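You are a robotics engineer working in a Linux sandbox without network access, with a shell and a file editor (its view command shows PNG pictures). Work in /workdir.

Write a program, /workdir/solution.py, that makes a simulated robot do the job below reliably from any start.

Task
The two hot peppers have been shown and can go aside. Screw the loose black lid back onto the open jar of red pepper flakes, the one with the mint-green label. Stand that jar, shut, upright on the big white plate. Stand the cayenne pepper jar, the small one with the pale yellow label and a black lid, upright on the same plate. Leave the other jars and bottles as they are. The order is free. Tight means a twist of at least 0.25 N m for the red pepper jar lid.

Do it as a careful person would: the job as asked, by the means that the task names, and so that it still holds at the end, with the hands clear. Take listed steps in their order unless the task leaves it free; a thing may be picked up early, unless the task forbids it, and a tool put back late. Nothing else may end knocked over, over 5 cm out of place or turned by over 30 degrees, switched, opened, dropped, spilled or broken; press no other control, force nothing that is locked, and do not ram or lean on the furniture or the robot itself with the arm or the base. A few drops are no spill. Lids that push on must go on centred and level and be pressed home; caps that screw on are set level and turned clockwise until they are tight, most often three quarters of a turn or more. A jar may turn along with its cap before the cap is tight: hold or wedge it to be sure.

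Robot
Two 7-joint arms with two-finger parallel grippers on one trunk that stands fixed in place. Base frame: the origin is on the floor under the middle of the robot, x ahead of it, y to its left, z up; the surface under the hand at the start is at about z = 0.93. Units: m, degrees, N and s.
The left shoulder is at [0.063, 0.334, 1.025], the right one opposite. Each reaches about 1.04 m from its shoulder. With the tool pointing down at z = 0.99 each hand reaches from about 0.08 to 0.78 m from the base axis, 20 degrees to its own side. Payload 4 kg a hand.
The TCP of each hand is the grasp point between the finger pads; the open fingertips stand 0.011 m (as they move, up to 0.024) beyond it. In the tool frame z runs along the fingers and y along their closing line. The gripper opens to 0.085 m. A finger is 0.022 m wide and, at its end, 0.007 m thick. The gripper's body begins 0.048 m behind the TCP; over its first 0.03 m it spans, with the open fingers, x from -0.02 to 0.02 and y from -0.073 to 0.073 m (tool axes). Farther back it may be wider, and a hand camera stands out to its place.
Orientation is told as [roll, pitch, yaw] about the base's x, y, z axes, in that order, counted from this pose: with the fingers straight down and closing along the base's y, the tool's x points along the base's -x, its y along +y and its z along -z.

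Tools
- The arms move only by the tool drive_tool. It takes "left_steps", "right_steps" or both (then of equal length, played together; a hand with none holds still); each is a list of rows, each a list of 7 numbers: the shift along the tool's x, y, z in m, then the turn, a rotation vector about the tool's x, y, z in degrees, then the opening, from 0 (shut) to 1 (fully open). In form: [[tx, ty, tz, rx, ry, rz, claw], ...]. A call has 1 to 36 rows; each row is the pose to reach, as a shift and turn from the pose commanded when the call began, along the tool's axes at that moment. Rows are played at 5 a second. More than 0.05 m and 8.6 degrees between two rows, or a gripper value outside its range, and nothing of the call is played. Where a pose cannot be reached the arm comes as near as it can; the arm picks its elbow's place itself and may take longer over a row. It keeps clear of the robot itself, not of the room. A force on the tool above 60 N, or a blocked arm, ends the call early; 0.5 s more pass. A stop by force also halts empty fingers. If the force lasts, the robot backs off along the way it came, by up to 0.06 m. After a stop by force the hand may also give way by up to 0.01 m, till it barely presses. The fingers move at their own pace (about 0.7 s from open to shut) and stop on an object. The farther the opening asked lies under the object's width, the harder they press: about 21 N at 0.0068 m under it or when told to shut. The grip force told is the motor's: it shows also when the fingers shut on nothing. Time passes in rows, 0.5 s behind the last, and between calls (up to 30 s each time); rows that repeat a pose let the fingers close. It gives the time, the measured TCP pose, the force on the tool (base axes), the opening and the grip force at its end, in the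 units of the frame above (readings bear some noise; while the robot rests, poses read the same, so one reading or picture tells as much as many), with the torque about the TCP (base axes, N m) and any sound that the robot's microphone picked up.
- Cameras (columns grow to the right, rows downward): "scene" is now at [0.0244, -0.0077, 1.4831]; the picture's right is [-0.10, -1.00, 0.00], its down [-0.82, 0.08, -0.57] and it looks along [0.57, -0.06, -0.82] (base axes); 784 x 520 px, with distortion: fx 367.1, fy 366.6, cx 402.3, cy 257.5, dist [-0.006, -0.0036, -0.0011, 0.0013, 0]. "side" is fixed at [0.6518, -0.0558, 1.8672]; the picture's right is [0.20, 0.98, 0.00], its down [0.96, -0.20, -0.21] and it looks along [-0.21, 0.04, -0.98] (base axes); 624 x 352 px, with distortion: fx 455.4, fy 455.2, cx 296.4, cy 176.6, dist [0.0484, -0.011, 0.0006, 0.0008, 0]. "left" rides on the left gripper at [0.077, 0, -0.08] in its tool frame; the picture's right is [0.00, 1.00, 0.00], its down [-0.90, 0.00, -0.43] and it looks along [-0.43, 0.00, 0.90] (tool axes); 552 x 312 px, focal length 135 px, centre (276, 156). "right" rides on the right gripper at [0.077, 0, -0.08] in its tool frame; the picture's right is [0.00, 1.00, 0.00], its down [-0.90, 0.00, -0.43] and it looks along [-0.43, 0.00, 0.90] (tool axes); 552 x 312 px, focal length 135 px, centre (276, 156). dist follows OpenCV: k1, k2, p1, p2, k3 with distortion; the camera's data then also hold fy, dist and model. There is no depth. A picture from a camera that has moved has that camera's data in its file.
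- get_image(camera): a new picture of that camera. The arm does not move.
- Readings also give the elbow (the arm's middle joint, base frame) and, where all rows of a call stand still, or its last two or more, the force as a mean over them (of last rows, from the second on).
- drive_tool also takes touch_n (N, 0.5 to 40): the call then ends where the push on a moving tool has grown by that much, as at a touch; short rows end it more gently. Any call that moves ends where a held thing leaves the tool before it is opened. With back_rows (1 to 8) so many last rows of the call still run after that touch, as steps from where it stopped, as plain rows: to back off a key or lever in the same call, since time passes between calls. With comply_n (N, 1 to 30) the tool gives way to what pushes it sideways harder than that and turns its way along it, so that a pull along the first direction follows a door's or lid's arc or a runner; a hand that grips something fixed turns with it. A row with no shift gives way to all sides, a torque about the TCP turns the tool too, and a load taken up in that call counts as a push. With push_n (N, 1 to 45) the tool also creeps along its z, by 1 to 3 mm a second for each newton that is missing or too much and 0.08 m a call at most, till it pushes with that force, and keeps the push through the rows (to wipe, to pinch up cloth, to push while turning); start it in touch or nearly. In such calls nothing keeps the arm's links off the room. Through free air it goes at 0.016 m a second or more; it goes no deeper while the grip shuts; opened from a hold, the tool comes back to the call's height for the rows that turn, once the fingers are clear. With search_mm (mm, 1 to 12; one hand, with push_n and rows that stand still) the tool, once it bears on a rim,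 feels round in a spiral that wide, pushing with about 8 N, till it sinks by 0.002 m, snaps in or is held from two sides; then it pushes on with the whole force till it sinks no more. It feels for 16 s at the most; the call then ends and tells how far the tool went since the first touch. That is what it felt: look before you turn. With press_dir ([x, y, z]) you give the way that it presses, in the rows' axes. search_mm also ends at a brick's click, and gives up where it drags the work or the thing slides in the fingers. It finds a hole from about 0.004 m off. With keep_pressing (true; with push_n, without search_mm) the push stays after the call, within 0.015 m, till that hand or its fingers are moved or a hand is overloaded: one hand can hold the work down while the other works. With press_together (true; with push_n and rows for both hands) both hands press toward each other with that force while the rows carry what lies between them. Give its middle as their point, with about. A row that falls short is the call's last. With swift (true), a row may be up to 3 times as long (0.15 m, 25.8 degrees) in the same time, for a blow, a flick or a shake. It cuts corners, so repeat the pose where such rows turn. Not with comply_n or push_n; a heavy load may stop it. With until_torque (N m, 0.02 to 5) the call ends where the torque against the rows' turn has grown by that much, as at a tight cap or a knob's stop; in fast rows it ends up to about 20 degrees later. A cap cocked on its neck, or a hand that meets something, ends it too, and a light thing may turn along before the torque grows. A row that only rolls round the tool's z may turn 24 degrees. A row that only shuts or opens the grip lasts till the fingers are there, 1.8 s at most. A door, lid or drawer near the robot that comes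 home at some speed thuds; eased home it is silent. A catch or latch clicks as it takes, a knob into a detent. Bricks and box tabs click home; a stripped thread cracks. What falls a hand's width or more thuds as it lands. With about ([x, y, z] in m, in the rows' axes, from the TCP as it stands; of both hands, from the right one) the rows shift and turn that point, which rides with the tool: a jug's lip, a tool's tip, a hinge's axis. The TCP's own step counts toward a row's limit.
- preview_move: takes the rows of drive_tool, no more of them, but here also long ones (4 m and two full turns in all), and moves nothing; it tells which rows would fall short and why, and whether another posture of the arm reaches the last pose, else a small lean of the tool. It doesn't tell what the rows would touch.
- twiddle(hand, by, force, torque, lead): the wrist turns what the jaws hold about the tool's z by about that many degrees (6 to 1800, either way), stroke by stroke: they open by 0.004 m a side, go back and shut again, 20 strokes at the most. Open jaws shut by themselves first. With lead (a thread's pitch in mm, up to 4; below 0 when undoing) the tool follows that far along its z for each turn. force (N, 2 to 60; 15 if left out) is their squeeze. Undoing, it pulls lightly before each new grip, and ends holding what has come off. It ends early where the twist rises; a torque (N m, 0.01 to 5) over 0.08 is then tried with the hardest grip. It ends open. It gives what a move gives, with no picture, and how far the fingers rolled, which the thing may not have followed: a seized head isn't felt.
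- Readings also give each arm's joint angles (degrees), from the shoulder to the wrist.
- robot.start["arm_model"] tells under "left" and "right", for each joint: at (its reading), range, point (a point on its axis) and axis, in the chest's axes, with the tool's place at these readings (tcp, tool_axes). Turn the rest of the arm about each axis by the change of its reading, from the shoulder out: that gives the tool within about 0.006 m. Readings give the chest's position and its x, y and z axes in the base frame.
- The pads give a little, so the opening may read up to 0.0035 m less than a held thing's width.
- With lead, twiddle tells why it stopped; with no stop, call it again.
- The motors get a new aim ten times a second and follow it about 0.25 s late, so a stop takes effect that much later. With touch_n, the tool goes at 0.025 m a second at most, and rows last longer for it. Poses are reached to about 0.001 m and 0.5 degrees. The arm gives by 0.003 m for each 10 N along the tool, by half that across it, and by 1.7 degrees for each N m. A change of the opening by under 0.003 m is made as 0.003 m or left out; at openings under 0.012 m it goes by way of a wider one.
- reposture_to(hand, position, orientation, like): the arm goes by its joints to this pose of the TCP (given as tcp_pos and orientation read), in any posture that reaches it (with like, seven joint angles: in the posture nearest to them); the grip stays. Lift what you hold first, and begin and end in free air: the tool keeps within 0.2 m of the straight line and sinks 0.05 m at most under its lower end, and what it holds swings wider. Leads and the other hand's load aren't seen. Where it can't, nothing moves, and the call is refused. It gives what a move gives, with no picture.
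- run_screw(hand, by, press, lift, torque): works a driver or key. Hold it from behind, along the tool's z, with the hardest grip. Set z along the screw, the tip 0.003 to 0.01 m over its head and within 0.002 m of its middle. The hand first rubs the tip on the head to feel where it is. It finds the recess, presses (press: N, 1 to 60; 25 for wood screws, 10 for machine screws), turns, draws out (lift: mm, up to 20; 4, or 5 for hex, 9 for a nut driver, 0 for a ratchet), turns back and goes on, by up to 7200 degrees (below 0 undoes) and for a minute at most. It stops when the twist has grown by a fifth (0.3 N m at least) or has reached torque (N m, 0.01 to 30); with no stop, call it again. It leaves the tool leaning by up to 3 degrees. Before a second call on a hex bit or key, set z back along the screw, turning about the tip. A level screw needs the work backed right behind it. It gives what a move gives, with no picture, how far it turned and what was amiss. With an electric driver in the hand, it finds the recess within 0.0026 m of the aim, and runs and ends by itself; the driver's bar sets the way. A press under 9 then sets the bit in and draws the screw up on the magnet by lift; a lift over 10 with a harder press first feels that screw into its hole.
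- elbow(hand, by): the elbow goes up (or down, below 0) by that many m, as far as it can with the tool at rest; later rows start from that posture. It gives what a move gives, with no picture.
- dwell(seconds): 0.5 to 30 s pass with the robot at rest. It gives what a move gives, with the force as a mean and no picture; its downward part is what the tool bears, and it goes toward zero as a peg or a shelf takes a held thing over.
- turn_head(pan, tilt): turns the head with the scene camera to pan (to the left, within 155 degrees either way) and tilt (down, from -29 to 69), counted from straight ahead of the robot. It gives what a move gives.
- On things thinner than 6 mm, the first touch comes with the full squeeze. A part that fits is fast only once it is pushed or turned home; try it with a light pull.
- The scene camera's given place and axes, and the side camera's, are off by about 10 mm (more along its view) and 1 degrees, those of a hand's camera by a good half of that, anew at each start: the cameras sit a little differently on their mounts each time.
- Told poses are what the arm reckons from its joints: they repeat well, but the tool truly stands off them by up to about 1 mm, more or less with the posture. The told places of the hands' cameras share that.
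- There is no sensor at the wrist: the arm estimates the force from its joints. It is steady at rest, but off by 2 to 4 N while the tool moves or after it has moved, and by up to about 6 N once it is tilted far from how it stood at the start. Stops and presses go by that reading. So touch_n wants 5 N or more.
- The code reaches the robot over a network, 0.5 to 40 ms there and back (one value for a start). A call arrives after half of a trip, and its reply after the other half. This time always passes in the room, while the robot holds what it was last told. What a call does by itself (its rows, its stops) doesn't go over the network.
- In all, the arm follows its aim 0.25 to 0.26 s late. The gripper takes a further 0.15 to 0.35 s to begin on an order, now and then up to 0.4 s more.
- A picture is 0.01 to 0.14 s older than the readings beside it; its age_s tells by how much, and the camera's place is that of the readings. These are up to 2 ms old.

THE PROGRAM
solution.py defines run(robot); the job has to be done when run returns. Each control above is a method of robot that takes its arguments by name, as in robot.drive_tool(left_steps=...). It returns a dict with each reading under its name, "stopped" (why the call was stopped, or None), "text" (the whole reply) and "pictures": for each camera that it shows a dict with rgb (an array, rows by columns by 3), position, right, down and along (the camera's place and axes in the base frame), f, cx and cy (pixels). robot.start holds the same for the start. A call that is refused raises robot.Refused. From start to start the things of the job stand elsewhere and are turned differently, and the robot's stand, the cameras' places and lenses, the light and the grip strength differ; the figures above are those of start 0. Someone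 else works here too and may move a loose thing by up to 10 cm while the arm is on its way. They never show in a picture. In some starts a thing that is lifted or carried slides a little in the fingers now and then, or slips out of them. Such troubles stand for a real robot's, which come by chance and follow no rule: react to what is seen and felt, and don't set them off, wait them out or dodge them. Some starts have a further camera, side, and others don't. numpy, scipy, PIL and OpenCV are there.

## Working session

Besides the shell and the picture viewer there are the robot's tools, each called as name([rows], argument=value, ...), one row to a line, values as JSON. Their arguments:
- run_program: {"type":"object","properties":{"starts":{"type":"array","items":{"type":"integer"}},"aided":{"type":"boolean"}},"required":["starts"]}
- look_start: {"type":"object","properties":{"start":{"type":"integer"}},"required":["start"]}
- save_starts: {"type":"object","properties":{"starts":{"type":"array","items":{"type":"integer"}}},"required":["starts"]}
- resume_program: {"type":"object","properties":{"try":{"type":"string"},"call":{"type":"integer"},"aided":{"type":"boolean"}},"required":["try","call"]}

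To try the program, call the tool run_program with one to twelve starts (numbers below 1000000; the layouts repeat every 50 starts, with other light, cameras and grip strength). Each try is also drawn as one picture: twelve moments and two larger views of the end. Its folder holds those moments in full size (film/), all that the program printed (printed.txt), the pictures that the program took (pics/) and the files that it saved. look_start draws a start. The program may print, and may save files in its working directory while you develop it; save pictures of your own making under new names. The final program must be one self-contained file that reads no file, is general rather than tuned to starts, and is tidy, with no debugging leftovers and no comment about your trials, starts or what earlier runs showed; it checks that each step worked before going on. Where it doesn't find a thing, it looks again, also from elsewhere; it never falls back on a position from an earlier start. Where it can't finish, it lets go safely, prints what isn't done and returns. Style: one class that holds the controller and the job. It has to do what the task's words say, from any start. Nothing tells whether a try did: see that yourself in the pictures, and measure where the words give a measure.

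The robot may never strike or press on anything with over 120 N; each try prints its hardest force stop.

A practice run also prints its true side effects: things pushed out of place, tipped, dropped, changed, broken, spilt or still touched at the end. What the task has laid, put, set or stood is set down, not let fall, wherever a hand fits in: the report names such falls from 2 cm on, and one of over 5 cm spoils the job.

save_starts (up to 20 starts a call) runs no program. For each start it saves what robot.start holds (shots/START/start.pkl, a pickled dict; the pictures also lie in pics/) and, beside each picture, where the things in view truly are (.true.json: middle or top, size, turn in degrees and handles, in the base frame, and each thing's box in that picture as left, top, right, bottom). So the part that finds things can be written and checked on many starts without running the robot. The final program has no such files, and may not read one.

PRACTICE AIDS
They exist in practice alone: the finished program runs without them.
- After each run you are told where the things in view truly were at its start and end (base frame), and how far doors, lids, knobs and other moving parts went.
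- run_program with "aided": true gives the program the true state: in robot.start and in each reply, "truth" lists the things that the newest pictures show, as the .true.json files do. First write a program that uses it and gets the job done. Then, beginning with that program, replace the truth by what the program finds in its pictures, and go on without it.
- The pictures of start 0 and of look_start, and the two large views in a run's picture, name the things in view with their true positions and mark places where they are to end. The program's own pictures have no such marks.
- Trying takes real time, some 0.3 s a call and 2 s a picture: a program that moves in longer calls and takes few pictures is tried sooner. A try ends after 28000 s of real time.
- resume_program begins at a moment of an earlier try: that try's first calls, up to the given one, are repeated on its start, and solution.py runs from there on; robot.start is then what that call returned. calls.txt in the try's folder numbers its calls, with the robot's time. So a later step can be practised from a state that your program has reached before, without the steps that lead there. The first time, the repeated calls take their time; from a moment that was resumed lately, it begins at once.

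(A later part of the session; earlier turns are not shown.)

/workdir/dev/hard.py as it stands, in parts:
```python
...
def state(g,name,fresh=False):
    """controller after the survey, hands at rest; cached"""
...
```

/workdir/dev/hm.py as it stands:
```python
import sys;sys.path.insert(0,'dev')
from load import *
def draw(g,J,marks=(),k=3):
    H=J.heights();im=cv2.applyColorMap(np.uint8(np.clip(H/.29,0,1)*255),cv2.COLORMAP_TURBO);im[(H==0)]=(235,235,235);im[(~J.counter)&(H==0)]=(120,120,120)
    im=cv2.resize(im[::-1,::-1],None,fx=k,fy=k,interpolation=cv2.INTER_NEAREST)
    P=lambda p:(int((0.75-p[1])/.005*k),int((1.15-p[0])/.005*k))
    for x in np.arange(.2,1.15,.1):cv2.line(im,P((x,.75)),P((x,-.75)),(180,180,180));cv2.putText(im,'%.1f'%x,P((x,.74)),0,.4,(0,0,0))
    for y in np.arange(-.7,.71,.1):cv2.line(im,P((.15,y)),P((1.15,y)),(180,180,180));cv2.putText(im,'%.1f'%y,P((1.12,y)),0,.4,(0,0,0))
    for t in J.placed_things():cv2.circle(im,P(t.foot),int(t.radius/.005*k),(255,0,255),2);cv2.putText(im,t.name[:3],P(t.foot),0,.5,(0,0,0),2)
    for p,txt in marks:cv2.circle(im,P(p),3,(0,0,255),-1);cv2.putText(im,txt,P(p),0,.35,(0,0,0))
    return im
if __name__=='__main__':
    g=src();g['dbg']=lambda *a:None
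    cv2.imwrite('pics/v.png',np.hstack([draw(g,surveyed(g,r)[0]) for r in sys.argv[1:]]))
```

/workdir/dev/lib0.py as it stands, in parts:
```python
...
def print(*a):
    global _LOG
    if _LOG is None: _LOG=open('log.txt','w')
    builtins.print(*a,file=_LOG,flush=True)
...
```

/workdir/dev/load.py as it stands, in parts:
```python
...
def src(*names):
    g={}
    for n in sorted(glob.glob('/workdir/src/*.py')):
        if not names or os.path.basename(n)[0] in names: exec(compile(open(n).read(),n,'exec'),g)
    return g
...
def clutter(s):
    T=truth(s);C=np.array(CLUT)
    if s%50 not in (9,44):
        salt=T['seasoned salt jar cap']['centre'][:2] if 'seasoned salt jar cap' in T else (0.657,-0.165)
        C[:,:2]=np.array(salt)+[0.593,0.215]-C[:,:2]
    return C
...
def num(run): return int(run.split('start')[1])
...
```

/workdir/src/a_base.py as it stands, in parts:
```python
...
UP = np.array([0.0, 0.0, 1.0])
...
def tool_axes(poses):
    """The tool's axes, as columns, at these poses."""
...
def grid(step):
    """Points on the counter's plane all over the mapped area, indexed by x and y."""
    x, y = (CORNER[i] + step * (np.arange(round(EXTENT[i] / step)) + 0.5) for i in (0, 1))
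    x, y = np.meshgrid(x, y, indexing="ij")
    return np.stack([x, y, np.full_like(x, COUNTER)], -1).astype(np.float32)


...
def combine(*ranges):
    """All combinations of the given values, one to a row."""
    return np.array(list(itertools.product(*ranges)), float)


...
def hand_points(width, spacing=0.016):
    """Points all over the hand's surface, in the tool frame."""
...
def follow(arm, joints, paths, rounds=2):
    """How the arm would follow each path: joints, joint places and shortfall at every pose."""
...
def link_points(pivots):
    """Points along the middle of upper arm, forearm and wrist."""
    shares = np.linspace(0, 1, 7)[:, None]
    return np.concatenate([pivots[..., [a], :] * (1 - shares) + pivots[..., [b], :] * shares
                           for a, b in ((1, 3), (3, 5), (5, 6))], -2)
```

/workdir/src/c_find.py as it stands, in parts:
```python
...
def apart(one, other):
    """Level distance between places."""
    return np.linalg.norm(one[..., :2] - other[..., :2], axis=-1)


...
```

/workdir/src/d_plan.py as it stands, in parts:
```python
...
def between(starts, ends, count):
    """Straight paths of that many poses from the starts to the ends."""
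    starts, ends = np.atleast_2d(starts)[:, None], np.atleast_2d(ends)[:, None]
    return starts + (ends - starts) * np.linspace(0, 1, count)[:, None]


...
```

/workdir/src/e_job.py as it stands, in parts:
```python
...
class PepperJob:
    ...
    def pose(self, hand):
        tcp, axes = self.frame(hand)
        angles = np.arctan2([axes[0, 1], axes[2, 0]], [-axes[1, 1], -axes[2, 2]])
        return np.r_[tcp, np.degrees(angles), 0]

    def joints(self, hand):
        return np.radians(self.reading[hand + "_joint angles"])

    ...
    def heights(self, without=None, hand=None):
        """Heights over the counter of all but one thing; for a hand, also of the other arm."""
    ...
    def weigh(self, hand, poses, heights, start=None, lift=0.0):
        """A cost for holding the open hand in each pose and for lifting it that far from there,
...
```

```bash
cd /workdir && grep -v "capping at\|rehearse" /tmp/a.txt | cut -c1-200; echo; grep -v "capping at\|rehearse" /tmp/b.txt | cut -c1-200; cat > dev/t35.py <<'E'
import sys;sys.path.insert(0,'dev')
from hard import *
from fake import Fake
g=src();g['dbg']=lambda *a:None
globals().update({k:v for k,v in g.items() if not k.startswith('__')})
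def truemap(name,inf):
    P=grid(.005);H=np.zeros(P.shape[:2],np.float32)
    for x,y,r,h in clutter(num(name)):
        d=apart(P,np.array([x,y]))
        if h>.25: H=np.maximum(H,np.maximum((d<r+.004+inf)*(.2+inf),(d<.018+inf)*(h+inf)))
        else: H=np.maximum(H,(d<r+inf)*(h+2*inf))
    return H.astype(np.float32)
if __name__=='__main__':
  for name in ('021_start297','018_start218'):
    J=state(g,name);T=J.pepper
    for inf in (.007,.002):
        J.clutter=truemap(name,inf);H=J.heights(T,'right');print(name,inf)
        for tilt in (45,49,52,56,60,64):
            ch=combine(np.arange(20,71,2.5),(.07,.08,.087,.094))
            P=np.array([np.r_[T.foot+z*UP,hd,tilt,0] for hd,z in ch])
            c=J.weigh('right',P,H)[0].reshape(-1,4)
            ok=[(ch[4*i,0],int(np.isfinite(r).argmax())) for i,r in enumerate(c) if np.isfinite(r).any()]
            if ok: print('  ',tilt,' '.join('%.1f%s'%(a,'abcd'[b]) for a,b in ok)[:170])
E
python3 dev/t35.py
```

```text
   0 capping 0 inf None None
  26 shift 0 red pepper jar [[0.58, -0.05, 1.13], [0.55, 0.0, 0.29], [0.55, -0.1, 1.73], [0.53, -0.05, 0.4]]
  26 serve 0 cayenne jar
  31 option left [ 0.569 0.253 0.985 -97.5 75. 0. ] 0.0 1.15 to [ 0.353 -0.311 0.992 -97.5 75. 0. ] rise 0.037
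  41 option left [ 0.569 0.253 0.99 -90. 60. 0. ] 0.04 0.9 to [ 0.334 -0.278 0.997 -90. 60. 0. ] rise 0.037
  41 take 0 left cayenne jar [ 0.569 0.253 0.99 -90. 60. 0. ]
  42 carry 0 [ 0.569 0.253 0.99 -90. 60. 0. 0.391 0.107 0.997 -90. 60. 0. 0.334 -0.278 0.997 -90. 60. 0. ] rise 0.037
  42 down 0 True [ 0.334 -0.278 0.997 -90. 60. 0. ] [ 0.334 -0.278 0.997 -90. 60. 0. ]
  42 capping 0 inf None None
  57 shift 0 red pepper jar [[0.58, -0.05, 1.25], [0.55, 0.0, 0.23], [0.55, -0.1, 1.18], [0.63, 0.2, 1.21]]
  57 capping 0 inf None None
  71 shift 0 red pepper jar [[0.58, -0.05, 1.25], [0.55, 0.0, 0.23], [0.55, -0.1, 1.18], [0.63, 0.2, 1.21]]
  71 capping 0 inf None None
  85 shift 0 red pepper jar [[0.58, -0.05, 1.25], [0.55, 0.0, 0.23], [0.55, -0.1, 1.18], [0.63, 0.2, 1.21]]
  85 capping 0 inf None None
  98 shift 0 red pepper jar [[0.58, -0.05, 1.25], [0.55, 0.0, 0.23], [0.55, -0.1, 1.18], [0.63, 0.2, 1.21]]
  98 capping 0 inf None None
 110 shift 0 red pepper jar [[0.58, -0.05, 1.25], [0.55, 0.0, 0.23], [0.55, -0.1, 1.18], [0.63, 0.2, 1.21]]
 110 capping 0 inf None None
 120 shift 0 red pepper jar [[0.58, -0.05, 1.25], [0.55, 0.0, 0.23], [0.55, -0.1, 1.18], [0.63, 0.2, 1.21]]
Not done: screwing the lid onto the red pepper jar
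Not done: standing the red pepper jar on the plate
END ['screwing the lid onto the red pepper jar', 'standing the red pepper jar on the plate'] 121

   0 capping 0 inf None None
  66 shift 0 red pepper jar [[0.58, 0.05, 0.25], [0.55, 0.0, 0.79]]
  66 serve 0 cayenne jar
  69 option left [ 0.75 0.176 0.985 45. 75. 0. ] 0.0 1.24 to [ 0.483 -0.178 0.992 15. 75. 0. ] rise 0.037
  74 option left [ 0.75 0.176 0.99 22.5 60. 0. ] 0.04 0.84 to [ 0.41 -0.198 0.997 0. 60. 0. ] rise 0.037
  78 take 0 left cayenne jar [ 0.75 0.176 0.99 22.5 60. 0. ]
  80 carry 0 [ 0.75 0.176 0.99 22.5 60. 0. 0.58 -0.011 0.997 11.25 60. 0. 0.41 -0.198 0.997 0. 60. 0. ] rise 0.037
  80 down 0 True [ 0.41 -0.198 0.997 0. 60. 0. ] [ 0.41 -0.198 0.997 0. 60. 0. ]
  80 capping 0 inf None None
  88 shift 0 red pepper jar [[0.58, 0.05, 0.25], [0.65, 0.28, 1.14], [0.55, 0.0, 0.79]]
  88 capping 0 inf None None
  94 shift 0 red pepper jar [[0.58, 0.05, 0.25], [0.65, 0.28, 1.14], [0.55, 0.0, 0.79]]
  95 capping 0 inf None None
 101 shift 0 red pepper jar [[0.58, 0.05, 0.25], [0.65, 0.28, 1.14], [0.55, 0.0, 0.79]]
 101 capping 0 inf None None
 108 shift 0 red pepper jar [[0.58, 0.05, 0.25], [0.65, 0.28, 1.14], [0.55, 0.0, 0.79]]
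 108 capping 0 inf None None
 113 shift 0 red pepper jar [[0.58, 0.05, 0.25], [0.65, 0.28, 1.14], [0.55, 0.0, 0.79]]
 113 capping 0 inf None None
 119 shift 0 red pepper jar [[0.58, 0.05, 0.25], [0.65, 0.28, 1.14], [0.55, 0.0, 0.79]]
Not done: screwing the lid onto the red pepper jar
Not done: standing the red pepper jar on the plate
END ['screwing the lid onto the red pepper jar', 'standing the red pepper jar on the plate'] 119
021_start297 0.007
021_start297 0.002
   49 37.5b 40.0b
018_start218 0.007
018_start218 0.002
```

```bash
cd /workdir && cat > dev/t36.py <<'E'
import sys;sys.path.insert(0,'dev')
from t35 import *
def clear(pts,C,rad=0):
    out=[]
    for x,y,r,h in C:
        segs=[(r+.004,.19),(.017,h)] if h>.25 else [(r,h)]
        d=apart(pts,np.array([x,y]))
        out.append(np.min([np.hypot(np.maximum(0,d-rr),np.maximum(0,pts[...,2]-.93-hh)).min(-1) for rr,hh in segs],0)-rad)
    out=np.array(out);return out.min(0),out.argmin(0)
for name in ('021_start297','018_start218'):
    J=state(g,name);T=J.pepper;C=clutter(num(name))
    for op in (.064,.056):
        ch=combine(np.arange(20,76,2.5),np.arange(40,76,2),(.07,.08,.087,.094))
        P=np.array([np.r_[T.foot+z*UP,hd,t,0] for hd,t,z in ch])
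        body=hand_points(op,.008);pts=body@tool_axes(P).transpose(0,2,1)+P[:,None,:3]
        c,who=clear(pts,C)
        q,piv,sh=follow(J.arms['right'],J.joints('right'),np.pad(between(J.pose('right'),P,12),((0,0),(0,4),(0,0)),'edge'))
        ok=(sh[:,-1]<.002)&(np.degrees(q[:,-1,3])>8)
        cl,wl=clear(link_points(piv[:,-1])[:,7:19],C,.045)
        m=np.where(ok,np.minimum(c,cl),-1)
        for z in (.07,.08,.087,.094):
            k=np.where(ch[:,2]==z,m,-1).argmax();print(name,op,ch[k],'hand %.3f by'%c[k],C[who[k]],'links %.3f'%cl[k],np.degrees(q[k,-1]).round())
E
python3 dev/t36.py
```

```text
021_start297 0.064 [35.   48.    0.07] hand 0.008 by [ 0.786 -0.004  0.025  0.27 ] links 0.009 [ 13.  70. -33.  15.  18.  50.  18.]
021_start297 0.064 [35.   48.    0.08] hand 0.008 by [ 0.786 -0.004  0.025  0.27 ] links 0.012 [ 14.  71. -33.  12.  17.  53.  19.]
021_start297 0.064 [35.    48.     0.087] hand 0.008 by [ 0.786 -0.004  0.025  0.27 ] links 0.015 [ 14.  71. -32.   9.  17.  55.  19.]
021_start297 0.064 [35.    50.     0.094] hand 0.006 by [ 0.786 -0.004  0.025  0.27 ] links 0.018 [ 12.  68. -33.  18.  17.  48.  18.]
021_start297 0.056 [35.   48.    0.07] hand 0.008 by [ 0.786 -0.004  0.025  0.27 ] links 0.009 [ 13.  70. -33.  15.  18.  50.  18.]
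021_start297 0.056 [35.   48.    0.08] hand 0.008 by [ 0.786 -0.004  0.025  0.27 ] links 0.012 [ 14.  71. -33.  12.  17.  53.  19.]
021_start297 0.056 [35.    48.     0.087] hand 0.008 by [ 0.786 -0.004  0.025  0.27 ] links 0.015 [ 14.  71. -32.   9.  17.  55.  19.]
021_start297 0.056 [50.    56.     0.094] hand 0.007 by [ 0.786 -0.004  0.025  0.27 ] links 0.048 [  9.  75. -43.   8.   6.  55.  45.]
018_start218 0.064 [20.   54.    0.07] hand 0.000 by [0.836 0.046 0.025 0.27 ] links 0.006 [ 20.  72. -27.  16.  33.  40. -10.]
018_start218 0.064 [20.   54.    0.08] hand 0.000 by [0.836 0.046 0.025 0.27 ] links 0.006 [ 20.  72. -27.  13.  33.  42.  -9.]
018_start218 0.064 [20.    54.     0.087] hand 0.000 by [0.836 0.046 0.025 0.27 ] links 0.008 [ 21.  73. -27.  11.  32.  44.  -8.]
018_start218 0.064 [20.    56.     0.094] hand 0.000 by [0.836 0.046 0.025 0.27 ] links 0.011 [ 19.  70. -27.  18.  34.  38. -12.]
018_start218 0.056 [20.   54.    0.07] hand 0.000 by [0.836 0.046 0.025 0.27 ] links 0.006 [ 20.  72. -27.  16.  33.  40. -10.]
018_start218 0.056 [20.   54.    0.08] hand 0.000 by [0.836 0.046 0.025 0.27 ] links 0.006 [ 20.  72. -27.  13.  33.  42.  -9.]
018_start218 0.056 [20.    54.     0.087] hand 0.000 by [0.836 0.046 0.025 0.27 ] links 0.008 [ 21.  73. -27.  11.  32.  44.  -8.]
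018_start218 0.056 [20.    56.     0.094] hand 0.000 by [0.836 0.046 0.025 0.27 ] links 0.011 [ 19.  70. -27.  18.  34.  38. -12.]
```

```bash
cd /workdir; wc -l src/*.py; cat build.sh; cat dev/inject.py
```

```text
  184 src/a_base.py
  189 src/b_view.py
  149 src/c_find.py
  164 src/d_plan.py
 1003 src/e_job.py
 1689 total
#!/bin/sh
# ./build.sh dev [extra.py] | final
cd /workdir
if [ "$1" = final ]; then cat src/*.py | grep -v '#dbg$' > solution.py; else cat src/*.py $2 dev/rec.py > solution.py; fi
python3 -m py_compile solution.py && wc -l solution.py

# ======== practice-only fault injection, by start number
import os as _os
_MODE = int(_os.path.basename(_os.getcwd()).split('start')[-1]) // 1000 - 20 if 'start' in _os.getcwd() else 0
_DONE = []
def _fake_move(job, thing):
    spots, _ = job.free_spots(thing, thing.radius + 0.02) if thing is not job.plate else (thing.foot + 0.07 * level(np.array([0., 90.])), 0)
    d = apart(spots, thing.foot); ok = np.flatnonzero((d > 0.05) & (d < 0.1))
    k = ok[np.random.default_rng(int(thing.foot[1] * 1e5) % 1000).integers(len(ok))]
    dbg('INJECT move', thing.name, thing.foot, spots[k]); thing.foot = spots[k].copy(); _DONE.append(1)
_advance, _cap, _drive = PepperJob.advance, PepperJob.cap, PepperJob.drive
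def _adv(self):
    if not _DONE:
        if _MODE == 1: _fake_move(self, self.pepper)
        if _MODE == 2: _fake_move(self, self.lid)
        if _MODE == 3 and self.served(self.pepper): _fake_move(self, self.cayenne)
        if _MODE == 4 and self.tight: _fake_move(self, self.plate)
    return _advance(self)
def _drv(self, rows, **o):
    ok = _drive(self, rows, **o)
    for hand, (thing, hold) in list(self.held.items()):
        if _DONE or hand not in rows or not hold.trail: continue
        up = self.pose(hand)[2] - hold.trail[0][2]
        if (_MODE == 5 and thing is self.lid and up > 0.06 or _MODE == 8 and thing is self.lid and up > 0.11
                or _MODE == 6 and thing is self.pepper and self.tight and up > 0.02
                or _MODE == 7 and thing is self.cayenne and up > 0.02):
            dbg('INJECT drop', thing.name, self.pose(hand)); _DONE.append(1)
            self.robot.drive_tool(**{hand + '_steps': [[0] * 6 + [0.75]] * 2})
            if _MODE in (5, 8): self.reading = self.robot.drive_tool(**{hand + '_steps': [[0] * 7] * 2})
            else: self.reading = self.robot.drive_tool(**{hand + '_steps': [[0] * 7] * 2})
    return ok
PepperJob.advance, PepperJob.drive = _adv, _drv
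```

```bash
cd /workdir; cat src/e_job.py | head -450
```

```text
# ---------------------------------------------------------------- the controller

class PepperJob:
    """The robot's controller and the job that it does. A step that fails raises RuntimeError."""

    def __init__(self, robot):
        self.robot = robot
        self.reading = robot.start
        chest = np.array(self.reading["chest position"])
        self.arms = {hand: make_arm(robot.start["arm_model"][hand], chest) for hand in HANDS}
        self.opening = dict.fromkeys(HANDS, FULL_OPENING)
        self.held = {}                  # for each hand, the thing in it and how that sits there
        self.mounts = {camera: np.zeros(6) for camera in HANDS + ("scene",)}
        self.balance = {}               # the counter's hue in each camera
        self.counter = self.clutter = None
        self.plate = make_thing("plate", [PLATE_RIM], PLATE_RIM, PLATE_RADIUS, PLATE_HEIGHT, 0.35)
        self.pepper = make_thing("red pepper jar", [MINT_LABEL], FLAKES, JAR_RADIUS, SHUT_HEIGHT, 0.33)
        self.cayenne = make_thing("cayenne jar", [YELLOW_LABEL, LID_ON_JAR], LID_ON_JAR, JAR_RADIUS, SHUT_HEIGHT, 0.35)
        self.lid = make_thing("lid", [LOOSE_LID], LOOSE_LID, LID_RADIUS, LID_HEIGHT, 0.6)
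        self.lid_up = True              # None after a fall, till the lid has been felt
        self.lid_on = self.tight = False
        self.last_grip = None           # the hand and pose of the grip begun last
        self.mishaps = []               # the grips after which something went wrong

    # ------------------------------------------------------------ readings and moves

    def frame(self, hand):
        """The measured TCP and tool axes."""
        turned = Rotation.from_euler("xyz", self.reading[hand + "_orientation"], degrees=True)
        return np.array(self.reading[hand + "_tcp_pos"]), turned.as_matrix() @ FINGERS_DOWN

    def pose(self, hand):
        tcp, axes = self.frame(hand)
        angles = np.arctan2([axes[0, 1], axes[2, 0]], [-axes[1, 1], -axes[2, 2]])
        return np.r_[tcp, np.degrees(angles), 0]

    def joints(self, hand):
        return np.radians(self.reading[hand + "_joint angles"])

    def pivots(self, hand):
        return forward(self.arms[hand], self.joints(hand)[None])[2][0]

    def width(self, hand):
        return self.reading[hand + "_width"]

    def twist(self, hand):
        """The torque about the vertical between a hand and the other one, as the mean of what both feel."""
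        return (self.reading[hand + "_wrist_torque"][2] - self.reading[OTHER[hand] + "_wrist_torque"][2]) / 2

    def steps(self, hand, poses):
        """The robot's rows for these poses, counted from the measured pose."""
        tcp, axes = self.frame(hand)
        turns = Rotation.from_matrix(axes.T @ tool_axes(poses)).as_rotvec(degrees=True)
        claw = np.full(len(poses), self.opening[hand] / FULL_OPENING)
        return {hand + "_steps": np.c_[(poses[:, :3] - tcp) @ axes, turns, claw].tolist()}

    def drive(self, rows, **options):
        """Play equally many poses for one or both hands; tell whether all were reached."""
        for first in range(0, max(map(len, rows.values())), 24):
            steps = {}
            for hand, poses in rows.items():
                steps.update(self.steps(hand, poses[first:first + 24]))
            self.reading = self.robot.drive_tool(**steps, **options)
            if self.reading["stopped"] or "out of reach" in self.reading["text"]:
                return False
        return True

    def nearest(self, hand, poses):
        """That of the poses which is nearest to the measured one."""
        return poses[(np.abs(self.steps(hand, poses)[hand + "_steps"])[:, :6] @ np.repeat((200, 1), 3)).argmin()]

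    def glide(self, paths):
        """Take one or both hands along their paths through free air; give the poses that they have got to."""
        rows = {hand: rows_along(np.array(path), FAST) for hand, path in paths.items()}
        count = max(map(len, rows.values()))
        self.drive({hand: np.pad(poses, ((0, count - len(poses)), (0, 0)), "edge") for hand, poses in rows.items()})
        return {hand: self.nearest(hand, np.vstack([paths[hand][0], rows[hand]])) for hand in paths}

    def slide(self, hand, poses, step=SLOW, **options):
        """Go from the present pose through these; tell whether the last was reached."""
        return self.drive({hand: rows_along(np.vstack([self.pose(hand), poses]), step)}, **options)

    def move(self, hand, poses, step=SLOW):
        if not self.slide(hand, poses, step):
            raise RuntimeError(f"the {hand} hand did not get where it was sent")

    def settle(self, hand, pose):
        """Make up for what the arm has fallen short of a pose."""
        for _ in range(2):
            if np.linalg.norm(self.pose(hand)[:3] - pose[:3]) > 0.0006:
                self.move(hand, pose)

    def set_opening(self, hand, width):
        if self.opening[hand] != width:
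            self.opening[hand] = width
            self.reading = self.robot.drive_tool(**{hand + "_steps": [[0] * 6 + [width / FULL_OPENING]] * 2})

    def lower(self, hand, pose, beyond):
        """Sink straight down to a pose and that far beyond it; tell whether something bore the hand."""
        for height, step in ((0.005, 0.005), (-beyond, 0.0015)):
            if self.pose(hand)[2] > pose[2] + height + 0.001:
                if not self.slide(hand, shifted(pose, height * UP), step, touch_n=6):
                    return True
        return False

    # ------------------------------------------------------------ looking

    def view(self, camera, picture=None):
        """A new picture as a view, with the robot's parts that may hide something in it."""
        covers = []
        cube = combine(*[(-0.045, 0.045)] * 3)
        for hand in HANDS:
            (tcp, axes), pivots = self.frame(hand), self.pivots(hand)
            parts = [part.reshape(-1, 3) @ axes.T + tcp for part in hand_parts(self.width(hand))]
            links = [np.r_[pivots[a] + cube, pivots[b] + cube] for a, b in ((1, 3), (3, 5), (5, 6))]
            covers += parts[:7] if hand == camera else parts + links
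        picture = picture or self.robot.get_image(camera=camera)["pictures"][camera]
        return make_view(camera, picture, self.mounts[camera], covers)

    def look(self, *cameras):
        """New views from calibrated cameras, their colours rated."""
        views = [self.view(camera) for camera in cameras]
        bare = grid(CELL)[self.counter & (self.heights() == 0)]
        for view in views:
            mask_robot(view, 2)
            pixels = project(view, bare)
            light = read(view.rgb, pixels).mean(1)[read(view.clear, pixels) > 0.99]
            mark_colours(view, self.balance[view.camera] * np.median(light if len(light) > 200 else view.rgb))
        return views

    def lookout(self, hand, x, y, roll=0):
        """A pose above all things on the counter, in line with the shoulder."""
        out = np.array([x, y]) - self.arms[hand].pivots[1, :2]
        tilt = np.interp(np.linalg.norm(out), (0.3, 0.6, 0.83), (12, 30, 55))
        return np.array([x, y, COUNTER + TALLEST + 0.075, bearing(out), tilt, roll])

    def rest(self, hand):
        return self.lookout(hand, 0.42, 0.6 * SIDE[hand])

    def square_elbow(self, hand, pose):
        """Go to a pose in line with the shoulder with the elbow in that line too, if it has wandered off."""
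        if abs(self.joints(hand)[2]) > 0.5 or apart(self.frame(hand)[0], pose) > 0.01:
            like = [-SIDE[hand] * pose[3], 10, 0, 60, 0, 100, SIDE[hand] * pose[5]]
            with contextlib.suppress(self.robot.Refused):
                self.reading = self.robot.reposture_to(hand=hand, position=pose[:3].tolist(),
                                                       orientation=orientation(pose), like=list(map(float, like)))

    def unfold(self, hand):
        """Lift a hand, which starts pointing down, straight up over all things; give its pose there."""
        tcp, axes = self.frame(hand)
        top = self.lookout(hand, *tcp[:2])
        wrist = SIDE[hand] * np.degrees(self.joints(hand)[6])
        roll = wrist + (top[3] - bearing(axes[:, 0]) - wrist + 180) % 360 - 180
        top[5] = np.clip(roll, -150, 150)
        path = [np.r_[tcp[:2], z, top[3], 0, roll] for z in (tcp[2], max(tcp[2], top[2] - 0.1))]
        reached = self.glide({hand: path + [top]})[hand]
        self.square_elbow(hand, top)
        return self.nearest(hand, np.array([reached, top]))

    def sweep(self, poses):
        """Views from all over the counter. The hands go side by side from these poses to their rests."""
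        views = []
        ways = {hand: np.sign(poses[hand][5]) or SIDE[hand] for hand in HANDS}
        for row, (x, roll) in enumerate(((0.3, 125), (0.5, 50), (0.82, 0), (0.66, 0), (0.36, 0))):
            for y in (0.09, 0.27, 0.45)[::-1 if row % 2 else 1]:
                poses = self.glide({hand: [poses[hand], self.lookout(hand, x, y - offset, roll * ways[hand])]
                                         for hand, offset in zip(HANDS, (0, 0.54))})
                views += [self.view(hand) for hand in HANDS]
        self.glide({hand: [poses[hand], self.rest(hand)] for hand in HANDS})
        for hand in HANDS:
            self.square_elbow(hand, self.rest(hand))
        return views + [self.view("scene")]

    def survey(self, views):
        """Map the counter and find the things of the job; the first survey calibrates the cameras."""
        if self.clutter is None and not calibrate(views, self.mounts):
            raise RuntimeError("the counter was not made out")
        for view in views:
            mask_robot(view, 3)
        bares, whites = bare_counter(views)
        for view, white in zip(views, whites):
            mark_colours(view, white)
        for camera in self.mounts:
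            hues = [white / white.mean() for view, white in zip(views, whites) if view.camera == camera]
            self.balance[camera] = np.median(hues, 0)
        self.counter, heights = carve(views, bares)
        for thing in self.loose_things():
            if not self.locate(thing, views, self.counter if thing.foot is None else self.vacant(), thing.fit):
                thing.foot = None
        if self.lid.foot is None and self.pepper.foot is not None and not self.lid_on:
            self.note_lid(fit_thing(views, [LID_ON_JAR], self.pepper.foot[None], self.pepper.axis, 0.003)[0] > 0.5)
        for thing in self.placed_things():
            heights[distance_map(thing) < (0.03 if thing is self.plate else 0.012)] = 0
        heights *= cv2.dilate(cv2.morphologyEx(np.uint8(heights > 0), cv2.MORPH_OPEN, disc(2)), disc(1.5))
        self.clutter = heights if self.clutter is None else np.minimum(heights, self.clutter)
        dbg('survey', self.reading['time'], {c: np.r_[m[:3] * 1000, np.degrees(m[3:])].round(1).tolist() for c, m in self.mounts.items()})  #dbg

    def laid(self, middles, headings):
        """Feet and axes of jars that lie with the middles of their labels over these places, at all headings."""
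        ways = np.tile(level(headings), (len(middles), 1))
        feet = np.repeat(middles, len(headings), 0) - np.mean(LABEL) * ways
        heads = feet + SHUT_HEIGHT * ways
        for ends in (feet, heads):
            ends[:, 2] = self.ground(ends) + JAR_RADIUS
        return feet, unit(heads - feet)

    def locate(self, thing, views, allowed, needed):
        """Search these cells for a thing; if it shows with the needed fit, note where it stands or lies."""
        places = likely_cells(views, thing.looks[0], allowed, 40000 // len(views))
        if thing is not self.plate:
            places[:, 2] = self.ground(places)
        best = fit_thing(views, thing.looks, places, UP, 0.004).argmax()
        found = [(*refine(views, thing.looks, places[best], UP), UP)]
        if thing.height == SHUT_HEIGHT and found[0][1] < thing.fit + 0.12:
            feet, axes = self.laid(places[:200], np.arange(0, 360, 15))
            best = fit_thing(views, thing.looks, feet, axes, 0.005).argmax()
            near = self.laid([feet[best] + np.mean(LABEL) * axes[best]], bearing(axes[best]) + np.arange(-12, 13, 3))
            found += [(*refine(views, thing.looks, foot, axis), axis) for foot, axis in zip(*near)]
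        foot, fit, axis = max(found, key=lambda entry: entry[1])
        dbg('  locate', thing.name, foot, axis, round(fit, 2))  #dbg
        if fit > needed:
            thing.foot, thing.axis = foot, axis
        return fit > needed

    def confirm(self, thing, views, closely=False):
        """Tell whether the views show a thing where it was or within a hand's breadth of there.
        Its place is kept unless it has been moved, or is seen closely."""
        looks = looks_in(views, thing)
        unmoved = fit_thing(views, looks, thing.foot[None], thing.axis, 0.003)[0]
        foot, fit = refine(views, looks, thing.foot, thing.axis, 0.009)
        dbg('  confirm', thing.name, [v.camera for v in views], foot, round(fit, 2), round(unmoved, 2))  #dbg
        steady = apart(foot, thing.foot) < 0.006
        if not (steady and fit > thing.fit):
            nearby = self.vacant() & (apart(grid(CELL), thing.foot) < 0.15)
            if self.locate(thing, views, nearby, max(thing.fit + 0.12, unmoved + 0.3, fit - 0.05)):
                return True
        seen = fit > (0.27 if steady else thing.fit + 0.1)
        if seen and closely:
            thing.foot = foot
        return seen

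    def anything_moved(self, views):
        """Check the places of the plate and the jars that are not in a hand."""
        moved = False
        for view, (hand, (_, hold)) in itertools.product(views, self.held.items()):
            tcp, axes = self.frame(hand)
            view.covers.append(tcp + thing_points(hold) @ axes.T)
            mask_robot(view, 2)
        for thing in self.placed_things():
            if thing is not self.lid and all(thing is not held for held, _ in self.held.values()):
                before = thing.foot
                moved |= self.confirm(thing, views) and apart(thing.foot, before) > 0.014
        return moved

    # ------------------------------------------------------------ the map

    def loose_things(self):
        return [self.plate, self.pepper, self.cayenne] + ([] if self.lid_on else [self.lid])

    def placed_things(self):
        return [thing for thing in self.loose_things() if thing.foot is not None]

    def vacant(self):
        """The cells of the counter on which none of the other things stands."""
        return self.counter & (self.clutter < 0.04)

    def plate_heights(self, places):
        if self.plate.foot is None:
            return np.zeros(places.shape[:-1])
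        radii = (PLATE_WELL, PLATE_WELL + 0.02, PLATE_RADIUS - 0.01, PLATE_RADIUS)
        return np.interp(apart(places, self.plate.foot), radii, (PLATE_FLOOR, 0.017, PLATE_HEIGHT, PLATE_HEIGHT), right=0)

    def ground(self, places):
        return COUNTER + self.plate_heights(places)

    def heights(self, without=None, hand=None):
        """Heights over the counter of all but one thing; for a hand, also of the other arm."""
        heights = np.maximum(self.clutter, self.plate_heights(grid(CELL))).astype(np.float32)
        for thing in self.placed_things():
            if thing is not without and thing is not self.plate:
                top = thing_points(thing)[:, 2].max() - COUNTER
                heights = np.maximum(heights, np.float32(top) * (distance_map(thing) < 0.001))
        return stamp_arm(heights, self.pose(OTHER[hand]), self.pivots(OTHER[hand])) if hand else heights

    def free_spots(self, thing, room):
        """Spots on the counter with that much room round them, and a cost for each."""
        open_space = ndimage.distance_transform_edt(self.heights(thing) == 0) * CELL
        inland = ndimage.distance_transform_edt(np.pad(self.counter, 1))[1:-1, 1:-1] * CELL
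        costs = 4 * np.maximum(0, room + 0.04 - open_space) + 4 * np.maximum(0, 0.16 - inland)
        usable = np.zeros_like(self.counter)
        usable[::5, ::5] = ((open_space > room) & (inland > 0.06))[::5, ::5]
        return grid(CELL)[usable].astype(float), costs[usable]

    def plate_spots(self, jar):
        """Spots for a jar in the plate's well. The first jar leaves the nearer side to the second."""
        other = self.cayenne if jar is self.pepper else self.pepper
        spots = self.plate.foot + PLATE_FLOOR * UP + 0.039 * level(np.arange(0, 360, 30))
        if other.foot is None:
            return spots, np.zeros(len(spots))
        if apart(other.foot, self.plate.foot) < PLATE_RADIUS:
            spots = np.r_[spots, [self.plate.foot + PLATE_FLOOR * UP]]
        room = apart(spots, other.foot)
        usable = room > min(0.07, room.max() - 0.003)
        return spots[usable], 4 * (room.max() - room[usable])

    def served(self, jar):
        return (jar.foot is not None and self.plate.foot is not None and upright(jar)
                and apart(jar.foot, self.plate.foot) < PLATE_WELL - 0.012)

    # ------------------------------------------------------------ planning

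    def strains(self, hand, joints, paths, heights):
        """The joints and the cost of the posture at each pose of the paths."""
        joints, pivots, shortfall = follow(self.arms[hand], joints, paths)
        robot = np.r_[TRUNK, link_points(self.pivots(OTHER[hand]))]
        return joints, strain(self.arms[hand], joints, pivots, shortfall, widen(heights, 0.045), robot)

    def weigh(self, hand, poses, heights, start=None, lift=0.0):
        """A cost for holding the open hand in each pose and for lifting it that far from there,
        infinite where that cannot be done. Also gives the joints at each pose."""
        pose, joints = start or (self.pose(hand), self.joints(hand))
        costs, postures = np.zeros(len(poses)), np.zeros((len(poses), 7))
        near = np.linalg.norm(poses[:, :3] - 0.31 * tool_axes(poses)[..., 2] - self.arms[hand].pivots[1], axis=1) < 0.74
        costs[~near] = np.inf
        for margin, price in ((SNUG, np.inf), (0.01, 0.3), (ROOMY, 0.15)):
            free = np.flatnonzero(np.isfinite(costs))
            if not len(free):
                return costs, postures
            costs[free[lowest(poses[free], hand_points(OPENING), widen(heights, margin)) > poses[free, 2]]] += price
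        paths = np.pad(between(pose, poses[free], 12), ((0, 0), (0, 4), (0, 0)), "edge")
        paths[:, -2:, 2] += lift
        joints, strains = self.strains(hand, joints, paths, heights)
        postures[free] = joints[:, -3]
        costs[free] += np.where(strains[:, [-3, -1]].max(1) < 1, strains[:, -3], np.inf)
        for other, grip in self.mishaps:
            costs += 0.3 * (other == hand) * (np.abs(poses - grip)[:, :5] < (0.02, 0.02, 0.02, 20, 10)).all(1)
        return costs, postures

    def routes(self, hand, goal, heights, hold=None, start=None, limit=np.inf):
        """Paths to a goal with their costs, the best first. They go straight or by one turning point.
        An empty hand keeps above the jars; a held thing is kept as low as can be."""
        pose, joints = start or (self.pose(hand), self.joints(hand))
        spills = hold is not None and hold.name == self.pepper.name and not self.lid_on
        if hold is None:
            body, dear = hand_points(self.opening[hand], 0.025), 0
            ceiling = np.maximum(widen(heights, ROOMY), COUNTER + SHUT_HEIGHT + 0.015)
        else:
            body, dear = np.r_[hand_points(2 * hold.radius, 0.022), thing_points(hold)], 120 if spills else 25
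            ceiling = widen(heights, SNUG) + LIFT
        inland = cv2.erode(np.uint8(self.counter), disc(10))
        middle = (pose + goal) / 2
        offsets = np.linspace(-0.24, 0.24, 9)
        turns = np.unique(np.round((goal[3] - middle[3]) * np.array([-1, 0, 1]) / 10)) * 10
        tilts = (0, 25) if hold is None or hold.name == self.lid.name else (0,)
        found = []
        for detours in (np.zeros((1, 6)), combine(offsets, offsets, [0], turns, tilts, [0])):
            paths = np.concatenate([between(pose, middle + detours, 20), between(middle + detours, goal, 20)[:, 1:]], 1)
            needed = lowest(paths, body, ceiling)
            paths = hop(paths, np.maximum(needed, paths[..., 2]) if hold is None else needed)
            moves = np.diff(paths, axis=1)
            lengths = np.linalg.norm(moves[..., :3], axis=-1) + 0.002 * np.linalg.norm(moves[..., 3:], axis=-1)
            rates = 1 + dear * np.maximum(0, paths[:, 1:, 2] - min(pose[2], goal[2]) - LIFT)
            if hold is not None:
                rates += 4 * (1 - lookup(inland, paths[:, 1:]))
                rates += 3 * (lowest(paths[:, 1:], body, widen(heights, 0.015)) > paths[:, 1:, 2] + 0.004)
            costs = (lengths * rates).sum(1)
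            order = np.argsort(costs)
            order = order[costs[order] < limit]
            for batch in np.array_split(order[:240], 4):
                if len(batch):
                    dense = np.concatenate([between(paths[batch, 0], paths[batch, 1], 5), paths[batch, 2:-2],
                                            between(paths[batch, -2], paths[batch, -1], 5)], 1)
                    totals = costs[batch] + self.strains(hand, joints, dense, heights)[1][:, 1:].max(1) / 2
                    found += [(total, paths[k]) for total, k in zip(totals, batch) if np.isfinite(total)]
                    if np.isfinite(totals).any():
                        break
            if found and found[0][0] < 1.25 * np.linalg.norm((goal - pose) * (1, 1, 1, 0.002, 0.002, 0)) + 0.25:
                break
        return sorted(found, key=lambda route: route[0])

    def best_delivery(self, hand, hold, spots, prices, heights, start=None, limit=np.inf):
        """The cost and the paths of the best way to stand a held thing on one of the spots."""
        pose = start[0] if start else self.pose(hand)
        headings = np.r_[pose[3], HEADINGS]
        goals = setting_down(hold, spots, headings)
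        costs = self.weigh(hand, goals, heights, start, 0.07)[0] + np.repeat(prices, len(headings))
        guesses = costs + apart(goals, pose) + 0.002 * np.abs(goals[:, 3] - pose[3])
        best = limit, []
        for k in np.argsort(guesses)[:3]:
            if guesses[k] < best[0] - 0.15:
                routes = self.routes(hand, goals[k], heights, hold, start, best[0] - costs[k])
                if routes and costs[k] + routes[0][0] < best[0]:
                    best = costs[k] + routes[0][0], [path for _, path in routes]
        return best

    def best_grip(self, thing, spots, prices, limit):
        """The cost, hand and grip of the best way to bring a thing to one of the spots."""
        grips, prices_of_grips = grips_on(thing)
        choices = []
        for hand in HANDS:
            heights = self.heights(thing, hand)
            costs, postures = self.weigh(hand, grips, heights)
            costs += prices_of_grips
            choices += [(costs[k], hand, grips[k], postures[k], heights) for k in distinct(grips, costs)]
        best = np.inf, None, None
        nearest = (prices + apart(spots, thing.foot)).min()
        for count, (cost, hand, grip, joints, heights) in enumerate(sorted(choices, key=lambda choice: choice[0])):
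            if cost + nearest > limit - 0.3 or count >= (10 if best[1] else 40):
                break
            hold = hold_of(thing, grip[:3], tool_axes(grip))
            rest, paths = self.best_delivery(hand, hold, spots, prices, heights, (grip, joints), limit - cost)
            if paths and self.rehearse(hand, thing, np.vstack([grip, paths[0]])):
                limit = cost + rest
                best = limit, hand, grip
                dbg('  option', hand, grip, round(cost, 2), round(rest, 2), 'to', paths[0][-1], 'rise', round(paths[0][:, 2].max() - grip[2], 3))  #dbg
        return best

    def view_pose(self, hand, grip):
        """A pose back from a grip, above the jars, from which the camera sees what is to be gripped."""
        heights = self.heights(hand=hand)
        backs = np.array([0.14, 0.11, 0.08, 0.05, 0.02])
        poses = np.array([shifted(grip, -back * tool_axes(grip)[:, 2]) for back in backs])
        ceiling = np.maximum(widen(heights, ROOMY), COUNTER + SHUT_HEIGHT + 0.015)
        poses[:, 2] = np.maximum(poses[:, 2], lowest(poses, hand_points(OPENING), ceiling) + 0.003)
        costs = self.weigh(hand, poses, heights)[0] + 3 * (poses[:, 2] - backs)
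        return poses[costs.argmin()] if np.isfinite(costs.min()) else None

    def within_reach(self, hand, path):
        """Tell whether the robot itself finds all of a path within reach."""
        rows = rows_along(path, FAST)
        rows = rows[np.unique(np.linspace(0, len(rows) - 1, 36).round().astype(int))]
        try:
            return hand + " hand would fall short" not in self.robot.preview_move(**self.steps(hand, rows))
        except self.robot.Refused:
            return False

    def rehearse(self, hand, thing, path):
        """Check that the hand can come to a thing, go along a path with it, and lift off at the end.
        If so, give the readings that the robot would have at the end of the path."""
        first = self.view_pose(hand, path[0])
        routes = [] if first is None else self.routes(hand, first, self.heights(hand=hand))
        if not routes:
            return None
        whole = np.vstack([routes[0][1], path, shifted(path[-1], 0.06 * UP)])
        rows = rows_along(whole[:-1], FAST)
        (joints,), strains = self.strains(hand, self.joints(hand), np.r_[rows, between(*whole[-2:], 3)[0]][None],
                                          self.heights(thing, hand))
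        dbg('  rehearse', hand, path[0], strains.max().round(2))  #dbg
```

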